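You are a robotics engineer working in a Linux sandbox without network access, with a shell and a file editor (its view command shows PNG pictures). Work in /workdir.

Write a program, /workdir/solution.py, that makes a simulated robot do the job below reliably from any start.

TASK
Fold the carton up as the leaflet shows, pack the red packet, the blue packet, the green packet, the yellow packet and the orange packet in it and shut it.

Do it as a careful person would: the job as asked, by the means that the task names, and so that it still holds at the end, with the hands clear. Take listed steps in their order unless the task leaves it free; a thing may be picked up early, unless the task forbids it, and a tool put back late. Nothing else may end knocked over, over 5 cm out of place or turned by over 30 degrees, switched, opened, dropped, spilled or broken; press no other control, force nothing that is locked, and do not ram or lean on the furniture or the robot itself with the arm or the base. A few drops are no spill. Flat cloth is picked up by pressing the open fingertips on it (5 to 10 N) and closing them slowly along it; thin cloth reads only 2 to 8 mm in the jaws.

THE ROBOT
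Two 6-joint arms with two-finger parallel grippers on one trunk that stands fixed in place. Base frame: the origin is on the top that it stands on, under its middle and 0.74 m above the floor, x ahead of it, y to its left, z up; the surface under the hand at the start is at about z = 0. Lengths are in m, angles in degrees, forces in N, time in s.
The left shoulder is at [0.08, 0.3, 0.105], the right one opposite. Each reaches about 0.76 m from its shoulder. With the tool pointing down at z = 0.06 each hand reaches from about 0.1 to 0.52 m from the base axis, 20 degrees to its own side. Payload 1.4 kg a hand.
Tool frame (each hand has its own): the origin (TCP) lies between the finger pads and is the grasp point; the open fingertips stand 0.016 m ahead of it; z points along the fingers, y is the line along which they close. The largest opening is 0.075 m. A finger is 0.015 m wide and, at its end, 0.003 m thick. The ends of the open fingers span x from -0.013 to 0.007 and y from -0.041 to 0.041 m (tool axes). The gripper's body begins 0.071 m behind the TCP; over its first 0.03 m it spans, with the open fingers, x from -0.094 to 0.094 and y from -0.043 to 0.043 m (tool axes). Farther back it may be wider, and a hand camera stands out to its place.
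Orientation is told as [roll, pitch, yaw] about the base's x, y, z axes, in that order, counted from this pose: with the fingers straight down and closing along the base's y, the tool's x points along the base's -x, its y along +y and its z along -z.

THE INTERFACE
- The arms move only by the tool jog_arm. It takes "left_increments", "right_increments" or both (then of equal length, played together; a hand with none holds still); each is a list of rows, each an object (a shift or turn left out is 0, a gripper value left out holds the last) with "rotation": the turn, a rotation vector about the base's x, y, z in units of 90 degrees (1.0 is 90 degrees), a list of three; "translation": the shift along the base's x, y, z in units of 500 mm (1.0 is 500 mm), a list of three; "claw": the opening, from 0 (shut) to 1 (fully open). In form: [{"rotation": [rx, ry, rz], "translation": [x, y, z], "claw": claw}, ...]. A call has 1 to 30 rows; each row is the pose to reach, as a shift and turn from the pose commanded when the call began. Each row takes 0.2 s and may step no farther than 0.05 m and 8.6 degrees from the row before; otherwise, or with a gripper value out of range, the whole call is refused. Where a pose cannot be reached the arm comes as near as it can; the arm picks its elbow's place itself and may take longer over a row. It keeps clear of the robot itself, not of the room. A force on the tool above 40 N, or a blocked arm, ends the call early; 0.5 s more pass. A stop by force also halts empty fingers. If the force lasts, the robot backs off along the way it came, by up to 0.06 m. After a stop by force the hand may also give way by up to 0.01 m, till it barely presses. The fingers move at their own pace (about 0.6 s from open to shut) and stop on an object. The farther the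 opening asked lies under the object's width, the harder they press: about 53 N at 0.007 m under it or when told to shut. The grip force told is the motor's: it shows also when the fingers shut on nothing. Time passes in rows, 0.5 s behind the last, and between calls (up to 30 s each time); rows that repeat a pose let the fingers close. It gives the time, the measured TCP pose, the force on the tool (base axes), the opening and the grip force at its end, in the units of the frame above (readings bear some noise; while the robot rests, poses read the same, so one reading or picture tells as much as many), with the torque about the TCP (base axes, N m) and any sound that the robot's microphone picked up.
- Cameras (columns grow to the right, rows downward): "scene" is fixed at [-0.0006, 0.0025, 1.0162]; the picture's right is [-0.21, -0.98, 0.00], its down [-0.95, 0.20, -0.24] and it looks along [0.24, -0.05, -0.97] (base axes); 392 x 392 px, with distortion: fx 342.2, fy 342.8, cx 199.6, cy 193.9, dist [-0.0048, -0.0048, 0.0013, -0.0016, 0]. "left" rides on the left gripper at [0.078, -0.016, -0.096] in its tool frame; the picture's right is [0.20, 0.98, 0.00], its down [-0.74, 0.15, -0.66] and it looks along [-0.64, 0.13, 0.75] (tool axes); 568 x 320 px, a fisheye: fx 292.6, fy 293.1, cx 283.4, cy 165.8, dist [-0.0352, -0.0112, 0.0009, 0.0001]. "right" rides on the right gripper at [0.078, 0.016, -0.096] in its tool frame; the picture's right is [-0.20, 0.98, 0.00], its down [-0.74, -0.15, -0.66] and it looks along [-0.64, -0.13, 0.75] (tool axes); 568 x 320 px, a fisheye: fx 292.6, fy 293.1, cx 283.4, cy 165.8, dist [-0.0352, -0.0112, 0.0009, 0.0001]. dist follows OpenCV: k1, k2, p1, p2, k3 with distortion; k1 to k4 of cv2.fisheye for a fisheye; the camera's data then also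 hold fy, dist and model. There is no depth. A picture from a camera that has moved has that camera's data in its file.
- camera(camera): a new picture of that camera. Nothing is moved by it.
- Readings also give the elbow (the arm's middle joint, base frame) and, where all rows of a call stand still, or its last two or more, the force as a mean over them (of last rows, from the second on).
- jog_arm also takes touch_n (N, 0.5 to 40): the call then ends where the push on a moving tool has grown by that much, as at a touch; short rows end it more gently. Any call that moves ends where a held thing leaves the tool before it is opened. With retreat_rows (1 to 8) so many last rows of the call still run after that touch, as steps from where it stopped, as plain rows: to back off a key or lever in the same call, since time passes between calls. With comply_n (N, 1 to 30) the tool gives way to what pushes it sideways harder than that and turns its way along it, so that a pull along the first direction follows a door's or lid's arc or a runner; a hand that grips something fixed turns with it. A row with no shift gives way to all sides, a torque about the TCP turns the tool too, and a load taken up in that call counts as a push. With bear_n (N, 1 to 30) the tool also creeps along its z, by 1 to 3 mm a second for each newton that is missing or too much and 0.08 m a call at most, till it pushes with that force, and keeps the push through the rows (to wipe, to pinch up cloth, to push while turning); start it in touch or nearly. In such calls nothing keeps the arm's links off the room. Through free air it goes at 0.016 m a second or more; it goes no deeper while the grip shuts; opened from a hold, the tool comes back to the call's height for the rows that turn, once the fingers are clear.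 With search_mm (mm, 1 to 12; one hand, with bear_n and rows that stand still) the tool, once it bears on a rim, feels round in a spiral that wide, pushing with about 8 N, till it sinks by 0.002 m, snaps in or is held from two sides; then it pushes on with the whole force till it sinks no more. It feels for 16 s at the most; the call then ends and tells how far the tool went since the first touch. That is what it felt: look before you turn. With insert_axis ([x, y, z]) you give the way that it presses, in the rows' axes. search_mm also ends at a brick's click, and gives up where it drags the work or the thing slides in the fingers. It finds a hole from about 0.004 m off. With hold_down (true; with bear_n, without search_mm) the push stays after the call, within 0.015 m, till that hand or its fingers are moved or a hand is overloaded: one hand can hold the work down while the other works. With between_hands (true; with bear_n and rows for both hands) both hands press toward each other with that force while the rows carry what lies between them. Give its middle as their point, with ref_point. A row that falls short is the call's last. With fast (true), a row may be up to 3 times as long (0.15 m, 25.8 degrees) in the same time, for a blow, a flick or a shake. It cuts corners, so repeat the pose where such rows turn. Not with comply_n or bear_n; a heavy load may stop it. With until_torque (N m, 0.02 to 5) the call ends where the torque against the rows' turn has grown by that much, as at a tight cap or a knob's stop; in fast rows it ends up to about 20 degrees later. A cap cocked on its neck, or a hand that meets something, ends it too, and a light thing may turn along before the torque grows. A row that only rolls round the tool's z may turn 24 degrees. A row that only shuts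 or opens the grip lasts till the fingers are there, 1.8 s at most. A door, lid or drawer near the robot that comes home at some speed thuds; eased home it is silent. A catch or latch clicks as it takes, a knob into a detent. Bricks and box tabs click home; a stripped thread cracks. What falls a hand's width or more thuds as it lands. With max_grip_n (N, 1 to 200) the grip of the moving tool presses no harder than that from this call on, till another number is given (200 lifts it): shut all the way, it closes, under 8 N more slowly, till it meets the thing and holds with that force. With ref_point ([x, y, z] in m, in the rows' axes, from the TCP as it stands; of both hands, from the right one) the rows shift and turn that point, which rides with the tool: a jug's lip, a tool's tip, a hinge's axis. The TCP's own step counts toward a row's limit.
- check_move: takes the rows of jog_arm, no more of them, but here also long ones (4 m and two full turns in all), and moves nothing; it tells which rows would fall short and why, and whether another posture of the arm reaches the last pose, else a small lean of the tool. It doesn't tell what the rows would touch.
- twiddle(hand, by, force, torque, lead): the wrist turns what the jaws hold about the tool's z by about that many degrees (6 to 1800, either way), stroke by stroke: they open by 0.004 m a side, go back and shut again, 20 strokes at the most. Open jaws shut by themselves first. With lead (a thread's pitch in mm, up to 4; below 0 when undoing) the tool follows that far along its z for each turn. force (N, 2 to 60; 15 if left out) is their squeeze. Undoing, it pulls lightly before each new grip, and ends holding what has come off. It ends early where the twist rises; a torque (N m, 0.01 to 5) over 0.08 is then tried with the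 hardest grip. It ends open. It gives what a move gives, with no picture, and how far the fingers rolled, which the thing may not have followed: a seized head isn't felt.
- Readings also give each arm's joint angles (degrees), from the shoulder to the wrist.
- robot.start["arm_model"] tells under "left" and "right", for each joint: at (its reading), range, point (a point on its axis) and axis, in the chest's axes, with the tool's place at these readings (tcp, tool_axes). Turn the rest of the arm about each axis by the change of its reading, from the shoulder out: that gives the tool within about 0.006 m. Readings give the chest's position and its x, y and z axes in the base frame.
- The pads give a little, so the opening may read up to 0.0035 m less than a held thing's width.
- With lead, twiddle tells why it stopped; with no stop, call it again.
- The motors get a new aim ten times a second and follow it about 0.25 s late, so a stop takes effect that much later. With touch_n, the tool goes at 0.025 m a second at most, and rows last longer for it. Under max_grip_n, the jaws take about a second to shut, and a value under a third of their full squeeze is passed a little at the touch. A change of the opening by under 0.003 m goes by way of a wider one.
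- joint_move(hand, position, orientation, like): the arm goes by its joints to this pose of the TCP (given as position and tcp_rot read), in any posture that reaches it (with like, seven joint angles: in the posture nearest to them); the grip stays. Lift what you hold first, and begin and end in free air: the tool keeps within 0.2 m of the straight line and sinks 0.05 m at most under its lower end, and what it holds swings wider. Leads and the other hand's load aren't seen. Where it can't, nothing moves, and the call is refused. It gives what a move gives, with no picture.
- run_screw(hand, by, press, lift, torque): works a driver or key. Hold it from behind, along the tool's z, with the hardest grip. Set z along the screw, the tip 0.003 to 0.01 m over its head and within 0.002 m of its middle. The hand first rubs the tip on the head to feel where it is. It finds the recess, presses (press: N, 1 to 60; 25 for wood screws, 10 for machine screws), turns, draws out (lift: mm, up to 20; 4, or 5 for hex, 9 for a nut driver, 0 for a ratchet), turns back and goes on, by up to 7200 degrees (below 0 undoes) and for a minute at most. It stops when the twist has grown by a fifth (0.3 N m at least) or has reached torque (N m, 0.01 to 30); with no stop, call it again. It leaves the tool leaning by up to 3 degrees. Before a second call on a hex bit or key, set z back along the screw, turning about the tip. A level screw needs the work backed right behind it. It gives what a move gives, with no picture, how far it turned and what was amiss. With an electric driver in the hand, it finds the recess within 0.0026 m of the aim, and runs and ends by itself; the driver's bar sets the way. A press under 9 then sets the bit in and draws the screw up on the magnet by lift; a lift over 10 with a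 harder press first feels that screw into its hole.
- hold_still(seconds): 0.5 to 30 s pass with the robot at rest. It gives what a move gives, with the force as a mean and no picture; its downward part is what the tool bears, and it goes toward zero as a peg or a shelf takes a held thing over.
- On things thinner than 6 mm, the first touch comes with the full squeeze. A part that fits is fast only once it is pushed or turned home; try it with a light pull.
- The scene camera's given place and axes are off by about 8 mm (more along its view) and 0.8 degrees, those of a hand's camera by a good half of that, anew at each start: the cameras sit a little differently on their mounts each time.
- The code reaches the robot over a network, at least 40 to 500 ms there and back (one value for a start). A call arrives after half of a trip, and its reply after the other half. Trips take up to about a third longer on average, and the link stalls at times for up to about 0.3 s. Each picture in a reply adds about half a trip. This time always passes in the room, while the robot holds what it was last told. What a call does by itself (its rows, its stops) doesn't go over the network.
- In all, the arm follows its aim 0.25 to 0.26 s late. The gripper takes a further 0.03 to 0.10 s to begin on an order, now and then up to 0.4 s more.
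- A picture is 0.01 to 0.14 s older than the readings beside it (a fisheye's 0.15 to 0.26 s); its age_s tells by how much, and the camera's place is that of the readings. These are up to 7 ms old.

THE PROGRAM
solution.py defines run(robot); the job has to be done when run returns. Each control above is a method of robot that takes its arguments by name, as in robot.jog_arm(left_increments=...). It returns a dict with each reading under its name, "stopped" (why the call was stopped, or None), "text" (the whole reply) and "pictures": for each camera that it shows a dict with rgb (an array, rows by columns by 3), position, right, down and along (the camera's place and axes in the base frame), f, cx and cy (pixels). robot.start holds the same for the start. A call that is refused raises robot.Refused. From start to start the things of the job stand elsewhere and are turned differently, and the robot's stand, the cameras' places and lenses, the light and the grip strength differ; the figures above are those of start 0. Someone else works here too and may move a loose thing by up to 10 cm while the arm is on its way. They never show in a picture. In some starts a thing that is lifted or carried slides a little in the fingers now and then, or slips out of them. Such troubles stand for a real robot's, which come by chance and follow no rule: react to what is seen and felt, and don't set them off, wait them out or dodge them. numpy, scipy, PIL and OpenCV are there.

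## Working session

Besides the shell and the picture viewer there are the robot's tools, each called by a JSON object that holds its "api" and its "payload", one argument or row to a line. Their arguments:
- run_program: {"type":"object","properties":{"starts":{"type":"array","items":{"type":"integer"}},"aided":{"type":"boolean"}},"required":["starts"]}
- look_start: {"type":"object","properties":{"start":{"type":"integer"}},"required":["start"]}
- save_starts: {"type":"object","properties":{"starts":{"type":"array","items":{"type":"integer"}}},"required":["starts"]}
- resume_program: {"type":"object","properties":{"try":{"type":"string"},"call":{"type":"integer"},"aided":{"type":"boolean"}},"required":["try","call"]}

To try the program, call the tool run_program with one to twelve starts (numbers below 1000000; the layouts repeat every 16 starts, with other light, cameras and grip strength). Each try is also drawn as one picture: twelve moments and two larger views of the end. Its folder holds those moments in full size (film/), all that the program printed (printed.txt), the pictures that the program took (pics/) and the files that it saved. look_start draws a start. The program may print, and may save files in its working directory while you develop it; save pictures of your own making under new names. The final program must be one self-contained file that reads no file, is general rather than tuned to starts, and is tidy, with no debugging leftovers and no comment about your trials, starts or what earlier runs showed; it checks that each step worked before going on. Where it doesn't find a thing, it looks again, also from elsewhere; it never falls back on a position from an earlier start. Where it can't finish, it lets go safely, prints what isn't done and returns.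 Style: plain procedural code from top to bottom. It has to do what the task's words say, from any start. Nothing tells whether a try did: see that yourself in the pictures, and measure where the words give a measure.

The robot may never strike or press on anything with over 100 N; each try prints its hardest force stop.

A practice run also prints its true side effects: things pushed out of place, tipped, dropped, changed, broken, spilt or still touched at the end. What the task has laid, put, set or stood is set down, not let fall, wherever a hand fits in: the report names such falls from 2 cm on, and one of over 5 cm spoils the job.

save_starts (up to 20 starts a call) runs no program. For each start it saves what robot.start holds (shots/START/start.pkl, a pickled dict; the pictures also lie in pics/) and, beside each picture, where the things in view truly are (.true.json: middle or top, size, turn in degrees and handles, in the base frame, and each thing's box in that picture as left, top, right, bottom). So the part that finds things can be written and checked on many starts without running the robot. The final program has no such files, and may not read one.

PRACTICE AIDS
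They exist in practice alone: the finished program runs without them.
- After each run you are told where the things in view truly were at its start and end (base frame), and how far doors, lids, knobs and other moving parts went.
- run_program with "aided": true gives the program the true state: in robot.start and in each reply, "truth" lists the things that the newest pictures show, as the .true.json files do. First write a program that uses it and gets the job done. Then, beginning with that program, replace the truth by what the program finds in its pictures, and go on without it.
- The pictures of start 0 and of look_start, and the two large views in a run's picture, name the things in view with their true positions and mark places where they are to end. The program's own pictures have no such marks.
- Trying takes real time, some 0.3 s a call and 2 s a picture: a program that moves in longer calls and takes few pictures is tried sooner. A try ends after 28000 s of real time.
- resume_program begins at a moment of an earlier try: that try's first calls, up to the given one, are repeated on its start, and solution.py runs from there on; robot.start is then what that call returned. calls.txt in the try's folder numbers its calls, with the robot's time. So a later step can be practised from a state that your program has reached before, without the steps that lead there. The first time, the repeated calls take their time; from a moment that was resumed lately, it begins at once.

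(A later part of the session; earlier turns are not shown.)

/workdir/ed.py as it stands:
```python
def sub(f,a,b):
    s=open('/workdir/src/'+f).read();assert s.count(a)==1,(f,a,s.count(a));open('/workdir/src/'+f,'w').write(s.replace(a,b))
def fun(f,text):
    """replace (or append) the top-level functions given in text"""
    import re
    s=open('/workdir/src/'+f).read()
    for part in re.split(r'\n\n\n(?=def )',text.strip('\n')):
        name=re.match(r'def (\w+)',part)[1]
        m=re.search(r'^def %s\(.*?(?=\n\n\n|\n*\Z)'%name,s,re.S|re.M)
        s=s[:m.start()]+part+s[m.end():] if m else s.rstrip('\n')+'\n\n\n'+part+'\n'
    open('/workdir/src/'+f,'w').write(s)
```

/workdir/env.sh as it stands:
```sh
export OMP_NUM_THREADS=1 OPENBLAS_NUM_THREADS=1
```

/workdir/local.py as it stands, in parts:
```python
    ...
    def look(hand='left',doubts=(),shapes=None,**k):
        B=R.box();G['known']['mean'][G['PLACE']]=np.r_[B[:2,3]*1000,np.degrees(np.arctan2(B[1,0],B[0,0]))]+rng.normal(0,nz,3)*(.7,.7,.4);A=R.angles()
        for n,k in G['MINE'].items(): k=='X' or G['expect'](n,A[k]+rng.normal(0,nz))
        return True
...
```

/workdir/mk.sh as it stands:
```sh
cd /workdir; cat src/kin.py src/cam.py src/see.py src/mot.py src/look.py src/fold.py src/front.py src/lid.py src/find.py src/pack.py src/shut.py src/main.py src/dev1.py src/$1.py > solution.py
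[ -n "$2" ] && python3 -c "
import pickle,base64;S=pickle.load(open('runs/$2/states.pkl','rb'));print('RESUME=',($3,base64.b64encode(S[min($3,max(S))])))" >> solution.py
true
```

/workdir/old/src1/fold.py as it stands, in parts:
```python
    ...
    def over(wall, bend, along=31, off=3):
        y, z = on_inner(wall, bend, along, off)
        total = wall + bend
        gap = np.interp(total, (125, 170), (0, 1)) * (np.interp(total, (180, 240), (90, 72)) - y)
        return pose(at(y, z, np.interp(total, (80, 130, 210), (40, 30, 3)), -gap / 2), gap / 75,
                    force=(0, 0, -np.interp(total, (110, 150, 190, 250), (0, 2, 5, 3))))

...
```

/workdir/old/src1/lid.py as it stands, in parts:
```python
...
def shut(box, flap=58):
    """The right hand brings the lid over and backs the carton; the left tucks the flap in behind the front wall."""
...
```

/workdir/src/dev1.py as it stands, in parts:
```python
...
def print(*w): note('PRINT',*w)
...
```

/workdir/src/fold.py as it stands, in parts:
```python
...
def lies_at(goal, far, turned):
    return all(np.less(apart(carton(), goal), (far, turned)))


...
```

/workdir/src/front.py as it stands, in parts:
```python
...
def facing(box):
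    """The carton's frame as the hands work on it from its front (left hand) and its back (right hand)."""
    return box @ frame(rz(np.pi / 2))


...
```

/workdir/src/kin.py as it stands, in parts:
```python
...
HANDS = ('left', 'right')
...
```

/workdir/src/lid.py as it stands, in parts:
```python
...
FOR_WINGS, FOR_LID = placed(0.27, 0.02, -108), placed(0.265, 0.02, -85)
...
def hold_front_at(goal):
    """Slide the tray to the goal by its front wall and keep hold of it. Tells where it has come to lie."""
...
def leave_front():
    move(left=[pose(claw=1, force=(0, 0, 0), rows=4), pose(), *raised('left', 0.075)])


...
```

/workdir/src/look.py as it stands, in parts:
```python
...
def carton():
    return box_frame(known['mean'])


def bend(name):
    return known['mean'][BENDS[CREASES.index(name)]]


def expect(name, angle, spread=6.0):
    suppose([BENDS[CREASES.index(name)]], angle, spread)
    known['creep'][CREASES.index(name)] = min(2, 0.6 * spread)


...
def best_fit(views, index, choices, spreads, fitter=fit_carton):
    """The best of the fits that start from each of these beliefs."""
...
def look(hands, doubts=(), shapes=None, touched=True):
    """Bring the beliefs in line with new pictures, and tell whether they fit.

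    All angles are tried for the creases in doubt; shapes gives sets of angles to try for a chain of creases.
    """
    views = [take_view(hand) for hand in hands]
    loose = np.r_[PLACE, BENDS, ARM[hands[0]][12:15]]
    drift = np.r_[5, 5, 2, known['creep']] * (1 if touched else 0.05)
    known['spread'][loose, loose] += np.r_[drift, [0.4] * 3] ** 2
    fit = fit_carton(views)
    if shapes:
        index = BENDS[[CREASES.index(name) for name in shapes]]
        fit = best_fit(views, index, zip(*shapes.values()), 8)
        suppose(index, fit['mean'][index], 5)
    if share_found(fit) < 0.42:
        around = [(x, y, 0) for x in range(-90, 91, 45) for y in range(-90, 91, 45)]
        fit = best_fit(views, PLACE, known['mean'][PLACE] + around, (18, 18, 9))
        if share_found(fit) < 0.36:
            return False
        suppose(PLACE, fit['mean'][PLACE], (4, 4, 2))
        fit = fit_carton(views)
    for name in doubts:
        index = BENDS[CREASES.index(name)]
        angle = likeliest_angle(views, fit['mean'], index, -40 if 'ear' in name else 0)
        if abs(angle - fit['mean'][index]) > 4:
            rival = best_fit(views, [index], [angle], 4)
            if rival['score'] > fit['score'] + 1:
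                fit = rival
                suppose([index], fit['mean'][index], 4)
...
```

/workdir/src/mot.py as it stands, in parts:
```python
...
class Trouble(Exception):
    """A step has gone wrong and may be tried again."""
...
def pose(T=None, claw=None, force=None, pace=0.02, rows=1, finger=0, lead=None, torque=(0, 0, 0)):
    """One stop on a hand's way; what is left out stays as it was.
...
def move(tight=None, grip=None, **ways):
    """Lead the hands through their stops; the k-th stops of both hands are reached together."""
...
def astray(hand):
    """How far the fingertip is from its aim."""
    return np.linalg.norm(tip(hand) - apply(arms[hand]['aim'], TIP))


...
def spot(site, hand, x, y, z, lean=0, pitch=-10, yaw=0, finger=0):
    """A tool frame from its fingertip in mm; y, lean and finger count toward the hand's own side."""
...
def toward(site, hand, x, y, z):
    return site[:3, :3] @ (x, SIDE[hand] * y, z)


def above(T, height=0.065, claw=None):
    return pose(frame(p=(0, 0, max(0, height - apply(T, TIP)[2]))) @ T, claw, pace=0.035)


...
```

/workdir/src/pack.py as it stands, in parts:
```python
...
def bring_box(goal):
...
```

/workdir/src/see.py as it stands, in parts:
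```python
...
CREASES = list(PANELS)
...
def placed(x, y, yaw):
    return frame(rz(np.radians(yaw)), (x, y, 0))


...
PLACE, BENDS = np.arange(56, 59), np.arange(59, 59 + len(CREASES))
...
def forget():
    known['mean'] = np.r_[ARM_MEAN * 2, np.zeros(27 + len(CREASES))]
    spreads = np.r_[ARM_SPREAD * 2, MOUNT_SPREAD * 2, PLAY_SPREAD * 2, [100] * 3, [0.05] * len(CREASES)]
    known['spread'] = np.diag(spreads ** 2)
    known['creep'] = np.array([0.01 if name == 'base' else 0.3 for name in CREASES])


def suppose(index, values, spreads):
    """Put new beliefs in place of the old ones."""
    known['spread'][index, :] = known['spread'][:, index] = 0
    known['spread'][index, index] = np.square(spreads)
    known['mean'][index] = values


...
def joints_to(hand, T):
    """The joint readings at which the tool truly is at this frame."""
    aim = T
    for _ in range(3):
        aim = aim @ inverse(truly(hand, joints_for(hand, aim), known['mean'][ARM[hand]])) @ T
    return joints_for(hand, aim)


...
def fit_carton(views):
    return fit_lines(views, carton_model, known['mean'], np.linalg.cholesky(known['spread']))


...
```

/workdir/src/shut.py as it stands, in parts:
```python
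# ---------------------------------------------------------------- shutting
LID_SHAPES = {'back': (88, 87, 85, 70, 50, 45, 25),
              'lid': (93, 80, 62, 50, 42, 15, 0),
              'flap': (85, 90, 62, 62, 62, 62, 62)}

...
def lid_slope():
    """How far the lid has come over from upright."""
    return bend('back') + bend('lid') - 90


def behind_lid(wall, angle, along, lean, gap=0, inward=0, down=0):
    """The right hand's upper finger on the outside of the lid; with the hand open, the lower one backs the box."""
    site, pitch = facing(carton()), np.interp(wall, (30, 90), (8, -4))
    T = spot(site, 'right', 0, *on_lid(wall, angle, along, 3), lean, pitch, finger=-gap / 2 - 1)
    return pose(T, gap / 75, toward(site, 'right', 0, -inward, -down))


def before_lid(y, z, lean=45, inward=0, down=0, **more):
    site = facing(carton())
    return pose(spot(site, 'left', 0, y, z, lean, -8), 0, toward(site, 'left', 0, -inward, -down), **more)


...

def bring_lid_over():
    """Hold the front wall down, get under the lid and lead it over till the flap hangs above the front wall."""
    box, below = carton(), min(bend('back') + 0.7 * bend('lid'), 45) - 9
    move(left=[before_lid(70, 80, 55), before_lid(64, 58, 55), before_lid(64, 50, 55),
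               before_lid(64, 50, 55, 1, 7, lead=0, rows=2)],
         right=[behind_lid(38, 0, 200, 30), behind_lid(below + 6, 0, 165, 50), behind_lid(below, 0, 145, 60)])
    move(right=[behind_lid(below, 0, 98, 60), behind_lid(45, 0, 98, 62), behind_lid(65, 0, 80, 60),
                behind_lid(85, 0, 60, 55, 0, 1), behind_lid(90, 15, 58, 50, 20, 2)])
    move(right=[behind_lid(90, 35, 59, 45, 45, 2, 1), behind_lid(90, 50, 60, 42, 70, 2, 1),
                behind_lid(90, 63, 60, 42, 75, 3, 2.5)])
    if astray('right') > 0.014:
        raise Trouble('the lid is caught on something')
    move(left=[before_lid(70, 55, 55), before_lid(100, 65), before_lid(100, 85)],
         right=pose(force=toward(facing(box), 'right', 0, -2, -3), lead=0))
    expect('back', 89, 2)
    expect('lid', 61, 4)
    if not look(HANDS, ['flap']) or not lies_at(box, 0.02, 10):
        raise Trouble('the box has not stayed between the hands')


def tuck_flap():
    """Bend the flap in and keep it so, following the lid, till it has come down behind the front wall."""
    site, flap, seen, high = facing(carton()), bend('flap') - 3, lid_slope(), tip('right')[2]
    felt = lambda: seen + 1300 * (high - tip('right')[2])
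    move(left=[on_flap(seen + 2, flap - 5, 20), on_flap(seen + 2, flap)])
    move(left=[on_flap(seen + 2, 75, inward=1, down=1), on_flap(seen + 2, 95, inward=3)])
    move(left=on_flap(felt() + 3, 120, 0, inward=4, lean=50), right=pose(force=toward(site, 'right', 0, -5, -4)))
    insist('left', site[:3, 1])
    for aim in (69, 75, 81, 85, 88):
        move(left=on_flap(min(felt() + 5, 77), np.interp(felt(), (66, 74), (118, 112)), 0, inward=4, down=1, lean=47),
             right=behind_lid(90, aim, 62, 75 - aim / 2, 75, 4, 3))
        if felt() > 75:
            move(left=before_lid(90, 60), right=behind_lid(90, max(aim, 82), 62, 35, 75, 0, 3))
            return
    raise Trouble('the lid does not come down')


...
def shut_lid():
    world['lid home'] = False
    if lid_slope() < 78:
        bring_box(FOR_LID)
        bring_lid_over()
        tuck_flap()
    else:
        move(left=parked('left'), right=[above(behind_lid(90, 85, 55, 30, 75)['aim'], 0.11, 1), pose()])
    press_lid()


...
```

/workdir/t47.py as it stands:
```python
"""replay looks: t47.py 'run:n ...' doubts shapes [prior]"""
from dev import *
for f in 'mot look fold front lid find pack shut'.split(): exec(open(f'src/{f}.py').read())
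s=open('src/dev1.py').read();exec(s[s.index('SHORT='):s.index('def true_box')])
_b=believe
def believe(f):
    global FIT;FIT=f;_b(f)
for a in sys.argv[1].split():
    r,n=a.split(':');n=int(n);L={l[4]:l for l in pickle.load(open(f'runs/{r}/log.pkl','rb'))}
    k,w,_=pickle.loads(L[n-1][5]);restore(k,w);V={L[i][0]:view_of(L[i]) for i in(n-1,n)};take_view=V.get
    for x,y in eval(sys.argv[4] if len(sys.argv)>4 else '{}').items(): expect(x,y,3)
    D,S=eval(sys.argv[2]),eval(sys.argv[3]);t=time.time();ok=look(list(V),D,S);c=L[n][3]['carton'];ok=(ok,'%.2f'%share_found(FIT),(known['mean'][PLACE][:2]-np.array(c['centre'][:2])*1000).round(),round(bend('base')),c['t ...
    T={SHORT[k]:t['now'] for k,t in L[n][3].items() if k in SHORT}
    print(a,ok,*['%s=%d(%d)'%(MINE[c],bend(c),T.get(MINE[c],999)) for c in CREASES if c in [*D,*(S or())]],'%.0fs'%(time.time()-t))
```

```bash
cd /workdir; cat > n.sh <<'EOF'
r=$(ls -d runs/* | tail -1); echo $r; sed -E 's/ (red|blu|gre|yel|ora)=[^ ]*//g' $r/notes.txt | cut -c1-${1:-170}
EOF
sh n.sh
```

```text
runs/077_start209
349 main box=273,32,2,-86,0 B=52 F=89 LS=90 L=49 P=58 RB=88 RF=90 RW=93 RS=89 T=83 | l -110,-11,89 e-1,0,-1 f2,-1,-3 w0/44 | r 141,-3,120 e1,0,0 f-1,-1,-2 w75/0
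352 LOOK l 0.54 269,30,-86 err -4,-2,0 B=50 L=47(-2) P=60(+1) 6s
353 bring_lid_over LB=87 | l -64,-3,48 e-2,1,-2 f0,0,5 w0/45 | r 224,-4,108 e-1,0,-2 f-1,1,2 w0/39
354 bring_lid_over B=63 LB=88 L=58 | r 58,-7,100 e-5,-3,5 f2,-2,0 w20/0
355 bring_lid_over box=273,32,1,-86,0 B=91 LB=90 L=68 P=68 RB=90 RW=92 | r 29,-4,81 e-16,0,30 f5,-1,15 w74/0
PRINT shutting the lid: the lid is caught on something
356 let_go box=274,35,1,-87,0 L=55 P=61 RB=91 | l -64,-4,79 e-3,2,-6 f-1,1,-4 w15/0
357 let_go box=273,45,2,-88,0 B=79 LB=89 RB=89 | r 42,-4,90 e0,-2,5 f1,0,-1 w74/0
360 LOOK l 0.69 274,45,-89 err 2,-3,-1 B=50 L=52(+2) P=61(-1) 6s
361 turn_box box=275,48,2,-89,0 B=25 I=96 LB=86 L=59 P=73 RB=88 | l 5,98,32 e3,2,2 f2,1,7 w2/58 | r 331,-22,159 e-2,-1,-1 f-2,1,2 w74/0
362 turn_box box=270,27,2,-86,0 B=35 LS=91 L=44 | l 6,92,76 e1,1,1 f0,0,-2 w23/0
365 LOOK l 0.54 272,24,-85 err 2,-3,1 L=55(+11) P=61(-12) 1s
366 bring_lid_over B=36 | l -62,1,48 e-1,1,-2 f0,0,5 w0/44 | r 226,6,108 e0,0,-2 f-1,-2,2 w0/41
367 bring_lid_over B=61 LB=88 L=59 | r 60,0,100 e-5,-3,6 f2,-4,0 w20/0
368 bring_lid_over box=264,76,2,-88,0 B=63 LS=90 L=60 RB=87 T=84 | r 84,6,67 e-11,-2,17 f4,-1,9 w75/1
PRINT shutting the lid: the lid is caught on something
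369 let_go box=265,76,2,-88,0 L=59 | l -17,-1,88 e1,0,3 f-1,0,-1 w15/0
370 let_go box=264,77,2,-88,0 B=61 L=56 | r 84,5,86 e-1,-1,1 f0,0,-4 w75/0
373 LOOK l 0.58 266,75,-88 err 2,-2,0 T=79(-5) I=100(+4) B=62 L=45(-4) P=69(-4) 31s
374 turn_box box=264,78,2,-88,0 B=35 LB=86 LW=81 L=46 | l 4,98,29 e0,-1,-1 f2,0,5 w2/58 | r 361,-19,159 e-2,-2,-1 f-2,1,1 w75/0
375 turn_box box=265,26,2,-86,0 B=36 LS=89 L=43 | l 6,97,75 e2,0,0 f1,1,-2 w22/0
378 LOOK l 0.57 266,24,-85 err 1,-2,1 T=79(-5) 1s
379 bring_lid_over | l -63,1,48 e-2,1,-2 f1,1,4 w0/45 | r 225,7,109 e0,1,-1 f-1,0,2 w0/41
380 bring_lid_over B=60 LB=87 L=60 | r 60,0,101 e-4,-2,7 f2,-4,0 w20/0
381 bring_lid_over box=263,73,2,-87,0 B=63 | r 74,3,78 e-18,1,28 f3,-1,10 w75/1
PRINT shutting the lid: the lid is caught on something
382 let_go B=64 L=59 | l -21,-3,88 e1,2,3 f1,-1,-2 w15/0
383 let_go box=262,74,2,-87,0 B=63 L=58 | r 75,2,86 e0,-3,1 f1,0,-4 w75/0
386 LOOK l 0.60 263,71,-87 err 1,-3,0 T=79(-5) I=100(+5) B=63 L=43(-6) P=73(-1) 25s
387 turn_box box=261,74,2,-87,0 B=35 I=95 LB=86 LW=76 L=46 | l 3,97,30 e0,-2,0 f0,-1,5 w2/58 | r 358,-23,159 e0,-3,-1 f-1,1,0 w75/0
388 turn_box box=263,27,2,-86,0 B=36 LW=77 L=43 | l 6,98,75 e1,0,0 f-1,-1,-2 w22/0
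391 LOOK l 0.56 264,24,-85 err 1,-3,1 T=78(-5) 1s
392 bring_lid_over | l -63,1,48 e-2,1,-2 f0,1,5 w0/45 | r 227,6,108 e2,0,-2 f0,0,1 w0/41
393 bring_lid_over B=61 LB=87 L=59 | r 61,-2,100 e-4,-4,5 f2,-5,0 w20/0
394 bring_lid_over box=260,77,2,-88,0 B=64 | r 84,4,65 e-12,-1,15 f2,0,7 w75/0
PRINT shutting the lid: the lid is caught on something
395 let_go | l -17,-2,89 e1,1,4 f0,0,-2 w15/0
396 let_go box=260,78,2,-88,0 B=61 L=56 | r 85,3,86 e-1,-1,1 f1,0,-3 w75/0
399 LOOK l 0.59 261,75,-88 err 1,-3,0 T=78(-6) I=100(+5) B=64 L=43(-6) P=72(-1) 21s
TROUBLE shutting the lid did not work
```

```bash
cd /workdir && . ./env.sh; cat > t64.py <<'EOF'
from ed import *
s=open('src/shut.py').read()
a=s.index('def bring_lid_over');b=s.index('def tuck_flap')
s=s[:a]+'''def lift_lying_lid():
    """Hold the front wall down, get under the lid and lead it over."""
    bring_box(FOR_LID)
    below = min(bend('back') + 0.7 * bend('lid'), 45) - 9
    move(left=[before_lid(70, 80, 55), before_lid(64, 58, 55), before_lid(64, 50, 55),
               before_lid(64, 50, 55, 1, 7, lead=0, rows=2)],
         right=[behind_lid(38, 0, 200, 30), behind_lid(below + 6, 0, 165, 50), behind_lid(below, 0, 145, 60)])
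    move(right=[behind_lid(below, 0, 98, 60), behind_lid(45, 0, 98, 62), behind_lid(65, 0, 80, 60),
                behind_lid(85, 0, 60, 55, 0, 1), behind_lid(90, 15, 58, 50, 20, 2)])
    move(right=[behind_lid(90, 35, 59, 45, 45, 2, 1), behind_lid(90, 50, 60, 42, 70, 2, 1),
                behind_lid(90, 63, 60, 42, 75, 3, 2.5)])


def tip_standing_lid():
    """Push the back wall up before touching a lid that is bent already, or its wings come down on the ears."""
    def behind_wall(y, lean, inward=0):
        return pose(spot(site, 'right', 0, y, 31, lean, -4, finger=38.5), 1, toward(site, 'right', 0, -inward, 0))

    if not lies_at(FOR_LID, 0.02, 8):
        hold_front_at(FOR_LID)
        leave_front()
    site = facing(carton())
    move(left=[before_lid(90, 75, 55), before_lid(80, 33, 55), before_lid(72, 33, 55)],
         right=[above(behind_wall(170, 45)['aim'], 0.1, 1), behind_wall(150, 78), behind_wall(92, 78)])
    move(left=[before_lid(70, 33, 55, 4, rows=3), before_lid(70, 33, 55, 5, rows=3)],
         right=[behind_wall(78, 78, 4), behind_wall(70, 76, 6), behind_wall(70, 60, 6)])
    move(left=[before_lid(71, 33, 55, 1), before_lid(80, 40, 55)], right=behind_lid(90, 63, 60, 42, 75, 3, 2.5))


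def bring_lid_over():
    """Bring the lid over till the flap hangs above the front wall."""
    (lift_lying_lid if lid_slope() < -20 else tip_standing_lid)()
    box = carton()
    if astray('right') > 0.014:
        raise Trouble('the lid is caught on something')
    move(left=[before_lid(72, 55, 55), before_lid(100, 65), before_lid(100, 85)],
         right=pose(force=toward(facing(box), 'right', 0, -2, -3), lead=0))
    expect('back', 89, 2)
    expect('lid', 61, 4)
    if not look(HANDS, ['flap']) or not lies_at(box, 0.02, 10):
        raise Trouble('the box has not stayed between the hands')


'''+s[b:]
s=s.replace("""        bring_box(FOR_LID)
        bring_lid_over()""","        bring_lid_over()")
open('src/shut.py','w').write(s)
EOF
python3 t64.py; cat t52.py; cat local.py | head -50
```

```text
"""clearance of the commanded poses over the calibrations of the runs"""
import os,pickle,glob,sys,numpy as np,collections,sim
def load(patch=()):
    G={}
    for f in 'kin cam see mot look fold front lid find pack shut main'.split():
        s=open(f'src/{f}.py').read()
        for a,b in patch: s=s.replace(a,b)
        exec(s,G)
    return G
R=sim.Robot(lay=12)
def play(G,r,code,call=None):
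    S=pickle.load(open(f'runs/{r}/states.pkl','rb'));k,w,c=pickle.loads(S[call or max(S)]);G['forget']();n=59 if call else 44;G['known']['mean'][:n]=k['mean'][:n];A=G['arms'];out=[]
    G['world'].update(clicks=0,latched=False,packets={});G['world']['free side']=w.get('free side',w.get('place',np.eye(4))[1,3])
    def send(tracks,**k):
        worst=(1,)
        for step in zip(*tracks.values()):
            for h,(q,claw) in zip(tracks,step):
                A[h]['sent']=q
                for j in range(R.m.njnt):
                    if R.m.jnt_type[j]==2 and R.m.joint(j).name.startswith(h[0]): R.d.qpos[R.m.jnt_qposadr[j]]=claw*.0375
            worst=min(worst,R.clear({h:A[h]['sent' if h in tracks or not os.environ.get('ACT') else 'read'] for h in A}))
        for h in tracks: A[h]['read']=G['joints_to'](h,A[h]['aim']);A[h]['width']=.025
        f=sys._getframe(2);out.append((f.f_code.co_name,f.f_lineno,*worst))
    G.update(send=send,rest=lambda s:0,look=lambda *a,**k:True,inspect=lambda *a,**k:True,astray=lambda h:0,tip=lambda h:np.zeros(3),insist=lambda h:0)
    for h in A: A[h].update(aim=G['parked'](h)['aim'],way=np.zeros(6),force=np.zeros(6),claw=1);A[h]['read']=A[h]['sent']=G['joints_to'](h,A[h]['aim'])
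    exec(code,G);return out
if __name__=='__main__':
    G=load(eval(sys.argv[1]))
    for r in sys.argv[2:]:
        for h in('left','right'):
            o=play(G,r,f"lift_side('{h}',24,19,2.5);lift_side('{h}',42,12,3);expect('{h} side',30);fold_side('{h}')",35);print(r,h[0],*['%d'%(x[2]*1000) for x in o],o[2][3:],min(o,key=lambda x:x[2])[3:])
"""python3 local.py 'code of main' 'dict(robot options)' 'regex of labels to draw' 'views'"""
import sys,re,os,time,sim,io,numpy as np
from mont import mont
def trial(code,opts,pat='^$',views=((200,35),),out=sys.stdout,patch=''):
    G={'__name__':'prog','OUT':out};os.chdir('/workdir')
    for f in 'kin cam see mot look fold front lid find pack shut main dev1'.split(): exec(compile(open(f'src/{f}.py').read().replace("open('notes.txt','w')","OUT").replace("finally: pickle.dump(LOG","finally: 0#"),f,'exec'),G)
    R=sim.Robot(**opts);say=G['say'];G['ARM_MEAN'][:]=[0]*16;rng=R.rng;G['R']=R;nz=opts.get('noise',0)/.3
    def say2(label='',*a):
        say(label,*a)
        t=['%s %d'%x for x in R.touched.items() if not re.search(os.environ.get('MUTE','^$'),x[0])];R.touched={}
        if os.environ.get('CARD'):
            f=np.zeros(6);D={}
            for i,(a,b) in enumerate(R.d.contact.geom):
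                sim.mujoco.mj_contactForce(R.m,R.d,i,f);k=R.m.geom(a).name+'-'+R.m.geom(b).name
                if not re.search('_|table|board',k): D[k]=D.get(k,0)+f[0]
            t+=['%s %.1f'%x for x in D.items() if x[1]>.2]
        if t: G['note']('     ',*t)
        if re.search(pat,label): R.shot(label,views)
    def look(hand='left',doubts=(),shapes=None,**k):
        B=R.box();G['known']['mean'][G['PLACE']]=np.r_[B[:2,3]*1000,np.degrees(np.arctan2(B[1,0],B[0,0]))]+rng.normal(0,nz,3)*(.7,.7,.4);A=R.angles()
        for n,k in G['MINE'].items(): k=='X' or G['expect'](n,A[k]+rng.normal(0,nz))
        return True
    def sees(hand,name):
        b=R.d.body(name+' packet');G['world']['packets'][name]=G['frame'](b.xmat.reshape(3,3).copy(),b.xpos+rng.normal(0,nz*.002,3));G['note']('   ',name,(G['apply'](G['inverse'](R.box()),b.xpos)*1000).round());return True
    G.update(sees=sees,say=say2,snap=lambda *c:0,look=look);exec(patch,G);exec('def main():\n look();'+code,G)
    try: G['run'](R)
    finally:
        if R.film: mont(R.film,'v/m.png',min(len(R.film),4 if len(R.film)>6 else 3))
    return R
if __name__=='__main__':
    t=time.time();R=trial(sys.argv[1],eval(sys.argv[2]),*sys.argv[3:4],*map(eval,sys.argv[4:5]));print('%.0f s in %.0f s'%(R.d.time,time.time()-t))
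```

```bash
cd /workdir && . ./env.sh; cat > t66.py <<'EOF'
from dev import *
for f in 'mot look fold front lid find pack shut'.split(): exec(open(f'src/{f}.py').read())
np.set_printoptions(precision=0)
forget()
for d in ((0,0,0),(.02,0,8),(-.02,0,-8),(0,-.02,8),(0,-.02,-8),(0,.02,0)):
    site=facing(placed(.265+d[0],.02+d[1],-85+d[2]))
    print(d,*[np.degrees(joints_to('right',spot(site,'right',0,y,31,l,-4,finger=38.5))) for y,l in ((150,78),(92,78),(70,60))],np.degrees(joints_to('left',spot(site,'left',0,72,33,55,-8))))
EOF
python3 t66.py; sh mk.sh e32 074_start209 345
```

```text
(0, 0, 0) [ 1. 13. 45. 28. 79.  2.] [ 13.   9.  58. -25.  73.  48.] [24.  3. 47.  4. 53. 41.] [-15. -10.  64.  -1. -45. -41.]
(0.02, 0, 8) [  2.  31.  20.  64.  78. -27.] [13. 20. 37. 12. 78. 20.] [22. 14. 32. 20. 58. 25.] [-17. -13.  68.  -9. -39. -51.]
(-0.02, 0, -8) [-1. -5. 69. -6. 77. 32.] [ 16.   1.  75. -49.  64.  64.] [28. -9. 60. -8. 45. 54.] [-15.  -6.  59.   7. -50. -31.]
(0, -0.02, 8) [ -1.  31.  22.  74.  76. -39.] [10. 18. 38. 25. 79.  7.] [20.  9. 37. 22. 58. 22.] [-25. -17.  71. -12. -34. -58.]
(0, -0.02, -8) [-6.  3. 58. 18. 79. 10.] [  9.   2.  69. -37.  70.  56.] [22. -6. 57. -3. 49. 47.] [-18.  -1.  55.   3. -48. -35.]
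(0, 0.02, 0) [ 5. 10. 51.  6. 78. 22.] [ 18.  11.  59. -35.  70.  56.] [28.  4. 46. -1. 50. 45.] [-10. -11.  63.   4. -48. -35.]
```

```bash
cd /workdir && . ./env.sh; python3 -c "
from ed import *
sub('shut.py','behind_wall(150, 78)','behind_wall(150, 64)')"; sh mk.sh e32 074_start209 345
```

```text
(no output)
```

{"api": "resume_program", "payload": {
  "try": "073_start209",
  "call": 345,
  "aided": true
}}

```text
start 209: the program ran to its end; ended at 882 s after 33 calls; force stops 0; side effects: none; picture: runs/078_start209/film.png
truly, at the start (base frame, m): carton middle [0.185, -0.067, 0.002], turned -95.0 degrees; red packet middle [0.277, 0.331, 0.019], turned 22.0 degrees; carton inside top [0.187, -0.067, 0.003], turned -95.0 degrees; blue packet middle [0.242, 0.258, 0.018], turned 22.0 degrees; green packet middle [0.318, 0.229, 0.019], turned 22.0 degrees; yellow packet middle [0.325, -0.398, 0.018], turned 168.0 degrees; orange packet middle [0.302, -0.312, 0.018], turned 168.0 degrees; right order board middle [0.314, -0.355, 0.005], turned 78.0 degrees; carton right lid wing middle [0.351, -0.19, 0.002], turned to 0.0 degrees (shut 90.0, open 0.0); left order board middle [0.27, 0.269, 0.005], turned -68.0 degrees; carton right back ear middle [0.263, -0.193, 0.002], turned to 0.0 degrees (shut 90.0, open 0.0); carton lid flap middle [0.437, -0.089, 0.002], turned to 0.0 degrees (shut 90.0, open 0.0); carton lid middle [0.358, -0.082, 0.002], turned to -0.0 degrees (shut 90.0, open 0.0); carton right side middle [0.175, -0.185, 0.002], turned to 0.0 degrees (shut 90.0, open 0.0); carton leaflet middle [0.573, 0.071, 0.133], turned -97.0 degrees; carton back wall middle [0.274, -0.074, 0.002], turned to -0.0 degrees (shut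 90.0, open 0.0)
truly, at the end (base frame, m): carton wall top middle [0.267, 0.104, 0.047], turned to 83.1 degrees (shut 90.0, open 0.0); carton inner wall middle [0.268, 0.1, 0.025], turned to 96.0 degrees (shut 90.0, open 0.0); carton front wall middle [0.267, 0.107, 0.024], turned to 89.4 degrees (shut 90.0, open 0.0); carton lid flap middle [0.268, 0.095, 0.022], turned to 84.0 degrees (shut 90.0, open 0.0); carton lid middle [0.275, 0.033, 0.043], turned to 95.6 degrees (shut 90.0, open 0.0); carton right lid wing middle [0.184, 0.026, 0.026], turned to 92.2 degrees (shut 90.0, open 0.0); carton right side middle [0.178, 0.03, 0.024], turned to 89.7 degrees (shut 90.0, open 0.0); carton back wall middle [0.281, -0.027, 0.024], turned to 87.4 degrees (shut 90.0, open 0.0); right order board middle [0.314, -0.355, 0.005], turned 78.0 degrees; carton left side middle [0.37, 0.05, 0.024], turned to 90.5 degrees (shut 90.0, open 0.0); left order board middle [0.27, 0.269, 0.005], turned -68.0 degrees; carton leaflet middle [0.573, 0.071, 0.133], turned -97.0 degrees
truly, parts that move: carton right lid wing turns from 90 (shut) to 0 (open) degrees: 0 at the start, 0 to 93.1 on the way, 92.2 at the end; carton right back ear turns from 90 (shut) to 0 (open) degrees: 0 at the start, 0 to 90.8 on the way, 89.6 at the end; carton lid flap turns from 90 (shut) to 0 (open) degrees: 0 at the start, 0 to 121.5 on the way, 84 at the end; carton lid turns from 90 (shut) to 0 (open) degrees: -0 at the start, -0 to 95.6 on the way, 95.6 at the end; carton right side turns from 90 (shut) to 0 (open) degrees: 0 at the start, 0 to 89.7 on the way, 89.7 at the end; carton back wall turns from 90 (shut) to 0 (open) degrees: -0 at the start, -0 to 90.6 on the way, 87.4 at the end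; carton wall top turns from 90 (shut) to 0 (open) degrees: 83 at the start, 83 to 83.1 on the way, 83.1 at the end; carton front wall turns from 90 (shut) to 0 (open) degrees: 89.4 at the start, 89.4 to 90.6 on the way, 89.4 at the end
```

```bash
cd /workdir; sh n.sh
```

```text
runs/078_start209
349 main box=273,33,2,-86,0 B=52 F=89 LS=90 L=49 P=58 RB=88 RF=90 RW=93 RS=89 T=83 | l -109,-11,90 e-1,0,0 f2,0,-3 w0/44 | r 143,-3,120 e1,0,0 f-1,0,-2 w75/0
352 LOOK l 0.62 275,30,-86 err 2,-3,0 B=51 L=51(+2) P=57(-1) 8s
353 tip_standing_lid box=274,32,2,-86,0 B=56 I=96 LB=88 L=50 | l -71,0,32 e0,-2,-1 f-2,0,3 w0/45 | r 86,0,64 e0,-1,-5 f2,1,2 w75/0
354 tip_standing_lid box=276,31,2,-85,0 B=91 F=91 LB=91 L=49 RB=91 | l -68,0,33 e1,-1,0 f-9,0,5 w0/44 | r 53,-1,68 e2,1,4 f9,-1,-1 w75/1
355 tip_standing_lid box=275,37,2,-85,0 B=87 F=89 LB=89 L=65 RB=89 | l -73,4,42 e1,2,2 f2,0,-3 w0/44 | r 46,0,51 e-4,1,1 f3,-3,0 w75/0
356 bring_lid_over B=86 L=66 | l -93,2,86 e0,0,1 f2,-1,-3 w0/45 | r 47,0,51 e-3,1,1 f0,1,1 w75/0
358 LOOK l 0.61 274,35,-85 err -1,-2,0 P=60(+1) RB=85(-4) 1s
359 tuck_flap P=60 | l -61,-4,92 e1,-2,0 f-2,1,2 w0/45
360 tuck_flap B=85 L=68 P=89 | l -51,-3,83 e2,-2,1 f-4,1,1 w0/44
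361 tuck_flap B=84 L=70 P=116 | l -40,-4,78 e2,-2,2 f-4,-1,2 w0/44 | r 46,-1,51 e-4,1,1 f2,1,2 w75/0
362 tuck_flap box=275,39,2,-84,0 L=73 P=120 | l -41,-3,70 e1,-2,-2 f-4,-3,-2 w0/45 | r 44,-2,48 e1,0,1 f7,-3,4 w75/2
363 tuck_flap box=274,41,2,-84,0 B=85 L=76 P=122 RW=92 | l -42,-2,62 e-1,-2,-2 f-2,0,2 w0/45 | r 43,-1,45 e-1,1,3 f7,-4,3 w75/0
364 tuck_flap B=86 L=81 P=121 | l -44,-3,52 e-1,-2,-4 f-2,-1,1 w0/44 | r 41,0,41 e-2,1,4 f5,-3,3 w75/1
365 tuck_flap L=84 P=92 | l -85,1,59 e0,0,-1 f2,0,-3 w0/45 | r 41,0,37 e-1,1,1 f-1,0,4 w75/2
366 press_lid B=88 L=95 P=85 RB=90 | r 41,0,26 e0,1,-3 f2,-2,4 w75/2
367 rest
368 press_lid box=274,40,2,-84,0 B=87 L=96 P=84 | l -116,1,89 e0,0,-1 f1,0,-2 w0/44 | r 135,-3,121 e0,-1,1 f-1,-1,-2 w75/0
371 LOOK l 0.53 276,38,-84 err 2,-2,0 B=89(+2) L=92(-3) P=91(+7) RB=85(-5) 5s
374 LOOK l 0.59 277,39,-84 err 3,-1,0 B=86(-1) L=69(-27) P=57(-27) LW=87(-6) 5s
377 LOOK l 0.64 279,37,-83 err 5,-3,1 B=84(-4) L=92(-3) P=83(-1) 6s
```

```bash
cd /workdir; . ./env.sh; C="072_start103:358 072_start105:$(grep LOOK runs/072_start105/notes.txt | tail -3 | head -1 | cut -d' ' -f1) 078_start209:374 077_start209:360 077_start209:373 077_start209:399"; grep LOOK runs/072_start105/notes.txt | tail -3; python3 t47.py "$C" "()" "{'back': (88,72,55,45,25),'lid': (93,50,45,15,0),'flap': (85,62,62,62,62)}"; python3 t47.py "072_start103:358 078_start209:374" "()" "{'back': (88,),'lid': (93,),'flap': (85,)}"
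```

```text
369 LOOK l 0.56 265,14,-84 err -5,-1,1 B=85 L=79(-17) P=68(-16) 9s
375 LOOK l 0.51 262,14,-84 err -8,-1,1 L=69(-26) P=69(-15) 2s
390 LOOK l 0.58 265,20,-86 err -4,-3,0 B=86 L=90(-5) P=90(+6) RW=97(+4) 7s
072_start103:358 (True, '0.47', array([-3., -1.]), 0, 0) B=86(87) L=93(95) P=85(83) 5s
072_start105:369 (True, '0.56', array([-4., -1.]), 0, 0) B=83(87) L=93(95) P=84(84) 6s
078_start209:374 (True, '0.58', array([ 3., -1.]), 0, 0) B=87(87) L=93(95) P=85(84) 4s
077_start209:360 (True, '0.69', array([ 2., -3.]), 0, 0) B=50(79) L=53(49) P=57(61) 4s
077_start209:373 (True, '0.66', array([ 2., -3.]), 0, 0) B=47(60) L=55(49) P=62(73) 37s
077_start209:399 (True, '0.59', array([ 1., -3.]), 0, 0) B=64(60) L=42(48) P=72(73) 22s
072_start103:358 (True, '0.47', array([-3., -1.]), 0, 0) B=86(87) L=93(95) P=85(83) 1s
078_start209:374 (True, '0.58', array([ 3., -1.]), 0, 0) B=87(87) L=93(95) P=85(84) 1s
```

```bash
cd /workdir; . ./env.sh; cat > t64.py <<'EOF'
from ed import *
sub('shut.py',"""LID_SHAPES = {'back': (88, 87, 85, 70, 50, 45, 25),
              'lid': (93, 80, 62, 50, 42, 15, 0),
              'flap': (85, 90, 62, 62, 62, 62, 62)}""","""LID_SHAPES = {'back': (88, 72, 55, 45, 25),
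              'lid': (93, 50, 45, 15, 0),
              'flap': (85, 62, 62, 62, 62)}""")
sub('shut.py',"75 - aim / 2, 75, 4, 3))","75 - aim / 2, 75, 3.3, 3))")
sub('look.py','''    fit = fit_carton(views)
    if shapes:
        index = BENDS[[CREASES.index(name) for name in shapes]]
        fit = best_fit(views, index, zip(*shapes.values()), 8)
        suppose(index, fit['mean'][index], 5)
''','''    fit = fit_shapes(views, shapes)
''')
sub('look.py','''(4, 4, 2))
        fit = fit_carton(views)''','''(4, 4, 2))
        fit = fit_shapes(views, shapes)''')
sub('look.py','''def look(''','''def fit_shapes(views, shapes):
    if not shapes:
        return fit_carton(views)
    index = BENDS[[CREASES.index(name) for name in shapes]]
    fit = best_fit(views, index, zip(*shapes.values()), 8)
    suppose(index, fit['mean'][index], 5)
    return fit


def look(''')
EOF
python3 t64.py; python3 t47.py "077_start209:373 078_start209:374" "()" "LID_SHAPES"; sh mk.sh e0
```

```text
077_start209:373 (True, '0.69', array([ 2., -2.]), 0, 0) B=47(60) L=50(49) P=69(73) 23s
078_start209:374 (True, '0.58', array([ 3., -1.]), 0, 0) B=87(87) L=93(95) P=85(84) 3s
```

{"api": "run_program", "payload": {
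  "starts": [211,304,305,307,319,308,310,314,315,316,318,306],
  "aided": true
}}

```text
start 211: the program ran to its end; ended at 851 s after 363 calls; force stops 0; side effects: none; picture: runs/079_start211/film.png
truly, at the start (base frame, m): carton middle [0.185, 0.024, 0.002], turned -78.0 degrees; red packet middle [0.404, 0.298, 0.019], turned -106.0 degrees; carton inside top [0.186, 0.024, 0.003], turned -78.0 degrees; blue packet middle [0.368, 0.371, 0.018], turned -106.0 degrees; green packet middle [0.298, 0.329, 0.019], turned -106.0 degrees; yellow packet middle [0.288, -0.279, 0.018], turned -33.0 degrees; orange packet middle [0.277, -0.368, 0.018], turned -33.0 degrees; left order board middle [0.36, 0.342, 0.005], turned 164.0 degrees; right order board middle [0.282, -0.324, 0.005], turned -123.0 degrees; carton left lid wing middle [0.334, 0.167, 0.002], turned to 0.0 degrees (shut 90.0, open 0.0); carton left back ear middle [0.247, 0.159, 0.002], turned to 0.0 degrees (shut 90.0, open 0.0); carton lid flap middle [0.432, 0.076, 0.002], turned to 0.0 degrees (shut 90.0, open 0.0); carton lid middle [0.354, 0.06, 0.002], turned to -0.0 degrees (shut 90.0, open 0.0); carton right back ear middle [0.296, -0.074, 0.002], turned to 0.0 degrees (shut 90.0, open 0.0); carton right lid wing middle [0.379, -0.046, 0.002], turned to 0.0 degrees (shut 90.0, open 0.0); carton right side middle [0.209, -0.093, 0.002], turned to 0.0 degrees (shut 90.0, open 0.0)
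truly, at the end (base frame, m): right order board middle [0.282, -0.324, 0.005], turned -123.0 degrees; left order board middle [0.36, 0.342, 0.005], turned 164.0 degrees; carton wall top middle [0.266, 0.08, 0.047], turned to 81.6 degrees (shut 90.0, open 0.0); carton front wall middle [0.265, 0.083, 0.024], turned to 89.4 degrees (shut 90.0, open 0.0); carton inner wall middle [0.266, 0.076, 0.025], turned to 97.4 degrees (shut 90.0, open 0.0); carton back wall middle [0.279, -0.05, 0.024], turned to 87.4 degrees (shut 90.0, open 0.0); carton lid middle [0.273, 0.01, 0.043], turned to 95.6 degrees (shut 90.0, open 0.0); carton left side middle [0.368, 0.026, 0.024], turned to 89.9 degrees (shut 90.0, open 0.0); carton right side middle [0.176, 0.007, 0.024], turned to 89.7 degrees (shut 90.0, open 0.0); carton right lid wing middle [0.182, 0.003, 0.026], turned to 92.3 degrees (shut 90.0, open 0.0); orange t-shirt middle [0.411, 0.679, 0.035], its own corners (two of the hem, then the upper outer ends) [[0.383, 0.645, 0.006], [0.394, 0.703, 0.005], [0.379, 0.765, 0.005], [0.448, 0.631, 0.005]], the middle of its top edge [0.427, 0.735, 0.026], 20% lying open; carton leaflet middle [0.635, -0.063, 0.133], turned -95.0 degrees; blue washing tub middle [0.4, 0.68, 0.035], turned -90.0 degrees
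truly, parts that move: carton left lid wing turns from 90 (shut) to 0 (open) degrees: 0 at the start, 0 to 158.4 on the way, 93.7 at the end; carton left back ear turns from 90 (shut) to 0 (open) degrees: 0 at the start, -36.8 to 152.1 on the way, 90.2 at the end; carton lid flap turns from 90 (shut) to 0 (open) degrees: 0 at the start, -19.6 to 113.5 on the way, 83.9 at the end; carton lid turns from 90 (shut) to 0 (open) degrees: -0 at the start, -0.4 to 95.6 on the way, 95.6 at the end; carton right back ear turns from 90 (shut) to 0 (open) degrees: 0 at the start, -29.2 to 151.9 on the way, 89.6 at the end; carton right lid wing turns from 90 (shut) to 0 (open) degrees: 0 at the start, 0 to 156.5 on the way, 92.3 at the end; carton right side turns from 90 (shut) to 0 (open) degrees: 0 at the start, 0 to 147.1 on the way, 89.7 at the end; carton left side turns from 90 (shut) to 0 (open) degrees: 0 at the start, 0 to 148.9 on the way, 89.9 at the end

start 304: the program ran to its end; ended at 925 s after 360 calls; force stops 0; side effects: none; picture: runs/079_start304/film.png
truly, at the start (base frame, m): carton middle [0.17, -0.045, 0.002], turned -119.0 degrees; red packet middle [0.272, 0.208, 0.019], turned 167.0 degrees; carton inside top [0.172, -0.046, 0.003], turned -119.0 degrees; blue packet middle [0.343, 0.248, 0.018], turned 167.0 degrees; green packet middle [0.297, 0.315, 0.019], turned 167.0 degrees; yellow packet middle [0.265, -0.42, 0.018], turned 93.0 degrees; orange packet middle [0.343, -0.375, 0.018], turned 93.0 degrees; left order board middle [0.314, 0.255, 0.005], turned 77.0 degrees; carton lid flap middle [0.391, -0.169, 0.002], turned to 0.0 degrees (shut 90.0, open 0.0); right order board middle [0.304, -0.398, 0.005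], turned 3.0 degrees; carton right lid wing middle [0.271, -0.226, 0.002], turned to 0.0 degrees (shut 90.0, open 0.0); carton lid middle [0.322, -0.13, 0.002], turned to -0.0 degrees (shut 90.0, open 0.0); carton right back ear middle [0.19, -0.192, 0.002], turned to 0.0 degrees (shut 90.0, open 0.0); carton back wall middle [0.248, -0.089, 0.002], turned to -0.0 degrees (shut 90.0, open 0.0); carton left lid wing middle [0.377, -0.036, 0.002], turned to 0.0 degrees (shut 90.0, open 0.0); orange t-shirt middle [0.411, 0.579, 0.035], its own corners (two of the hem, then the upper outer ends) [[0.383, 0.545, 0.006], [0.394, 0.603, 0.005], [0.379, 0.665, 0.005], [0.448, 0.531, 0.005]], the middle of its top edge [0.427, 0.635, 0.026], 20% lying open
truly, at the end (base frame, m): left order board middle [0.314, 0.255, 0.005], turned 77.0 degrees; right order board middle [0.304, -0.398, 0.005], turned 3.0 degrees; carton wall top middle [0.263, 0.086, 0.047], turned to 81.7 degrees (shut 90.0, open 0.0); carton front wall middle [0.263, 0.089, 0.024], turned to 89.4 degrees (shut 90.0, open 0.0); carton inner wall middle [0.264, 0.082, 0.025], turned to 97.3 degrees (shut 90.0, open 0.0); carton back wall middle [0.278, -0.045, 0.024], turned to 87.4 degrees (shut 90.0, open 0.0); carton lid middle [0.271, 0.016, 0.043], turned to 95.6 degrees (shut 90.0, open 0.0); carton left side middle [0.366, 0.034, 0.024], turned to 90.3 degrees (shut 90.0, open 0.0); carton right side middle [0.175, 0.012, 0.024], turned to 89.7 degrees (shut 90.0, open 0.0); carton right lid wing middle [0.181, 0.007, 0.026], turned to 92.9 degrees (shut 90.0, open 0.0); orange t-shirt middle [0.411, 0.579, 0.035], its own corners (two of the hem, then the upper outer ends) [[0.383, 0.545, 0.006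], [0.394, 0.603, 0.005], [0.379, 0.665, 0.005], [0.448, 0.531, 0.005]], the middle of its top edge [0.427, 0.635, 0.026], 20% lying open; blue washing tub middle [0.4, 0.58, 0.035], turned -90.0 degrees; dish cloth middle [0.116, 0.594, 0.0], its own corners [[-0.011, 0.724, 0.001], [-0.016, 0.475, 0.001], [0.237, 0.468, 0.001], [0.241, 0.717, 0.001]], 100% lying open; carton leaflet middle [0.607, 0.024, 0.133], turned -92.0 degrees
truly, parts that move: carton lid flap turns from 90 (shut) to 0 (open) degrees: 0 at the start, -18.2 to 113.6 on the way, 83.9 at the end; carton right lid wing turns from 90 (shut) to 0 (open) degrees: 0 at the start, 0 to 157.3 on the way, 92.9 at the end; carton lid turns from 90 (shut) to 0 (open) degrees: -0 at the start, -0.6 to 95.6 on the way, 95.6 at the end; carton right back ear turns from 90 (shut) to 0 (open) degrees: 0 at the start, -31.4 to 152.6 on the way, 89.6 at the end; carton back wall turns from 90 (shut) to 0 (open) degrees: -0 at the start, -1 to 90.6 on the way, 87.4 at the end; carton left lid wing turns from 90 (shut) to 0 (open) degrees: 0 at the start, 0 to 158.4 on the way, 93.8 at the end; carton left side turns from 90 (shut) to 0 (open) degrees: 0 at the start, 0 to 147.4 on the way, 90.3 at the end; carton left front ear turns from 90 (shut) to 0 (open) degrees: -0 at the start, -30.7 to 153.8 on the way, 89.6 at the end

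start 305: the program ran to its end; ended at 918 s after 368 calls; force stops 0; side effects: none; picture: runs/079_start305/film.png
truly, at the start (base frame, m): carton middle [0.185, -0.067, 0.002], turned -95.0 degrees; red packet middle [0.277, 0.331, 0.019], turned 22.0 degrees; carton inside top [0.187, -0.067, 0.003], turned -95.0 degrees; blue packet middle [0.242, 0.258, 0.018], turned 22.0 degrees; green packet middle [0.318, 0.229, 0.019], turned 22.0 degrees; yellow packet middle [0.325, -0.398, 0.018], turned 168.0 degrees; orange packet middle [0.302, -0.312, 0.018], turned 168.0 degrees; right order board middle [0.314, -0.355, 0.005], turned 78.0 degrees; carton right lid wing middle [0.351, -0.19, 0.002], turned to 0.0 degrees (shut 90.0, open 0.0); left order board middle [0.27, 0.269, 0.005], turned -68.0 degrees; carton right back ear middle [0.263, -0.193, 0.002], turned to 0.0 degrees (shut 90.0, open 0.0); carton lid flap middle [0.437, -0.089, 0.002], turned to 0.0 degrees (shut 90.0, open 0.0); carton lid middle [0.358, -0.082, 0.002], turned to -0.0 degrees (shut 90.0, open 0.0); carton right side middle [0.175, -0.185, 0.002], turned to 0.0 degrees (shut 90.0, open 0.0); carton leaflet middle [0.573, 0.071, 0.133], turned -97.0 degrees; carton back wall middle [0.274, -0.074, 0.002], turned to -0.0 degrees (shut 90.0, open 0.0)
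truly, at the end (base frame, m): left order board middle [0.27, 0.269, 0.005], turned -68.0 degrees; right order board middle [0.314, -0.355, 0.005], turned 78.0 degrees; carton wall top middle [0.264, 0.086, 0.047], turned to 82.1 degrees (shut 90.0, open 0.0); carton front wall middle [0.264, 0.089, 0.024], turned to 89.4 degrees (shut 90.0, open 0.0); carton inner wall middle [0.264, 0.082, 0.025], turned to 96.9 degrees (shut 90.0, open 0.0); carton back wall middle [0.277, -0.045, 0.024], turned to 87.4 degrees (shut 90.0, open 0.0); carton lid middle [0.271, 0.016, 0.043], turned to 95.6 degrees (shut 90.0, open 0.0); carton left side middle [0.366, 0.032, 0.024], turned to 90.4 degrees (shut 90.0, open 0.0); carton right side middle [0.174, 0.013, 0.024], turned to 89.8 degrees (shut 90.0, open 0.0); carton right lid wing middle [0.18, 0.009, 0.026], turned to 92.8 degrees (shut 90.0, open 0.0); orange t-shirt middle [0.411, 0.579, 0.035], its own corners (two of the hem, then the upper outer ends) [[0.383, 0.545, 0.006], [0.394, 0.603, 0.005], [0.379, 0.665, 0.005], [0.448, 0.531, 0.005]], the middle of its top edge [0.427, 0.635, 0.026], 20% lying open; blue washing tub middle [0.4, 0.58, 0.035], turned -90.0 degrees; dish cloth middle [0.116, 0.594, 0.0], its own corners [[-0.011, 0.724, 0.001], [-0.016, 0.475, 0.001], [0.237, 0.468, 0.001], [0.241, 0.717, 0.001]], 100% lying open; carton leaflet middle [0.573, 0.071, 0.133], turned -97.0 degrees
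truly, parts that move: carton right lid wing turns from 90 (shut) to 0 (open) degrees: 0 at the start, 0 to 157.1 on the way, 92.8 at the end; carton right back ear turns from 90 (shut) to 0 (open) degrees: 0 at the start, -27.4 to 153.7 on the way, 89.6 at the end; carton lid flap turns from 90 (shut) to 0 (open) degrees: 0 at the start, -19.7 to 116.7 on the way, 84 at the end; carton lid turns from 90 (shut) to 0 (open) degrees: -0 at the start, -0.6 to 95.6 on the way, 95.6 at the end; carton right side turns from 90 (shut) to 0 (open) degrees: 0 at the start, 0 to 146 on the way, 89.8 at the end; carton back wall turns from 90 (shut) to 0 (open) degrees: -0 at the start, -0.9 to 90.6 on the way, 87.4 at the end; carton left side turns from 90 (shut) to 0 (open) degrees: 0 at the start, 0 to 151.2 on the way, 90.4 at the end; carton left back ear turns from 90 (shut) to 0 (open) degrees: 0 at the start, -46 to 153 on the way, 89.4 at the end

start 307: the program ran to its end; ended at 893 s after 356 calls; force stops 0; side effects: none; picture: runs/079_start307/film.png
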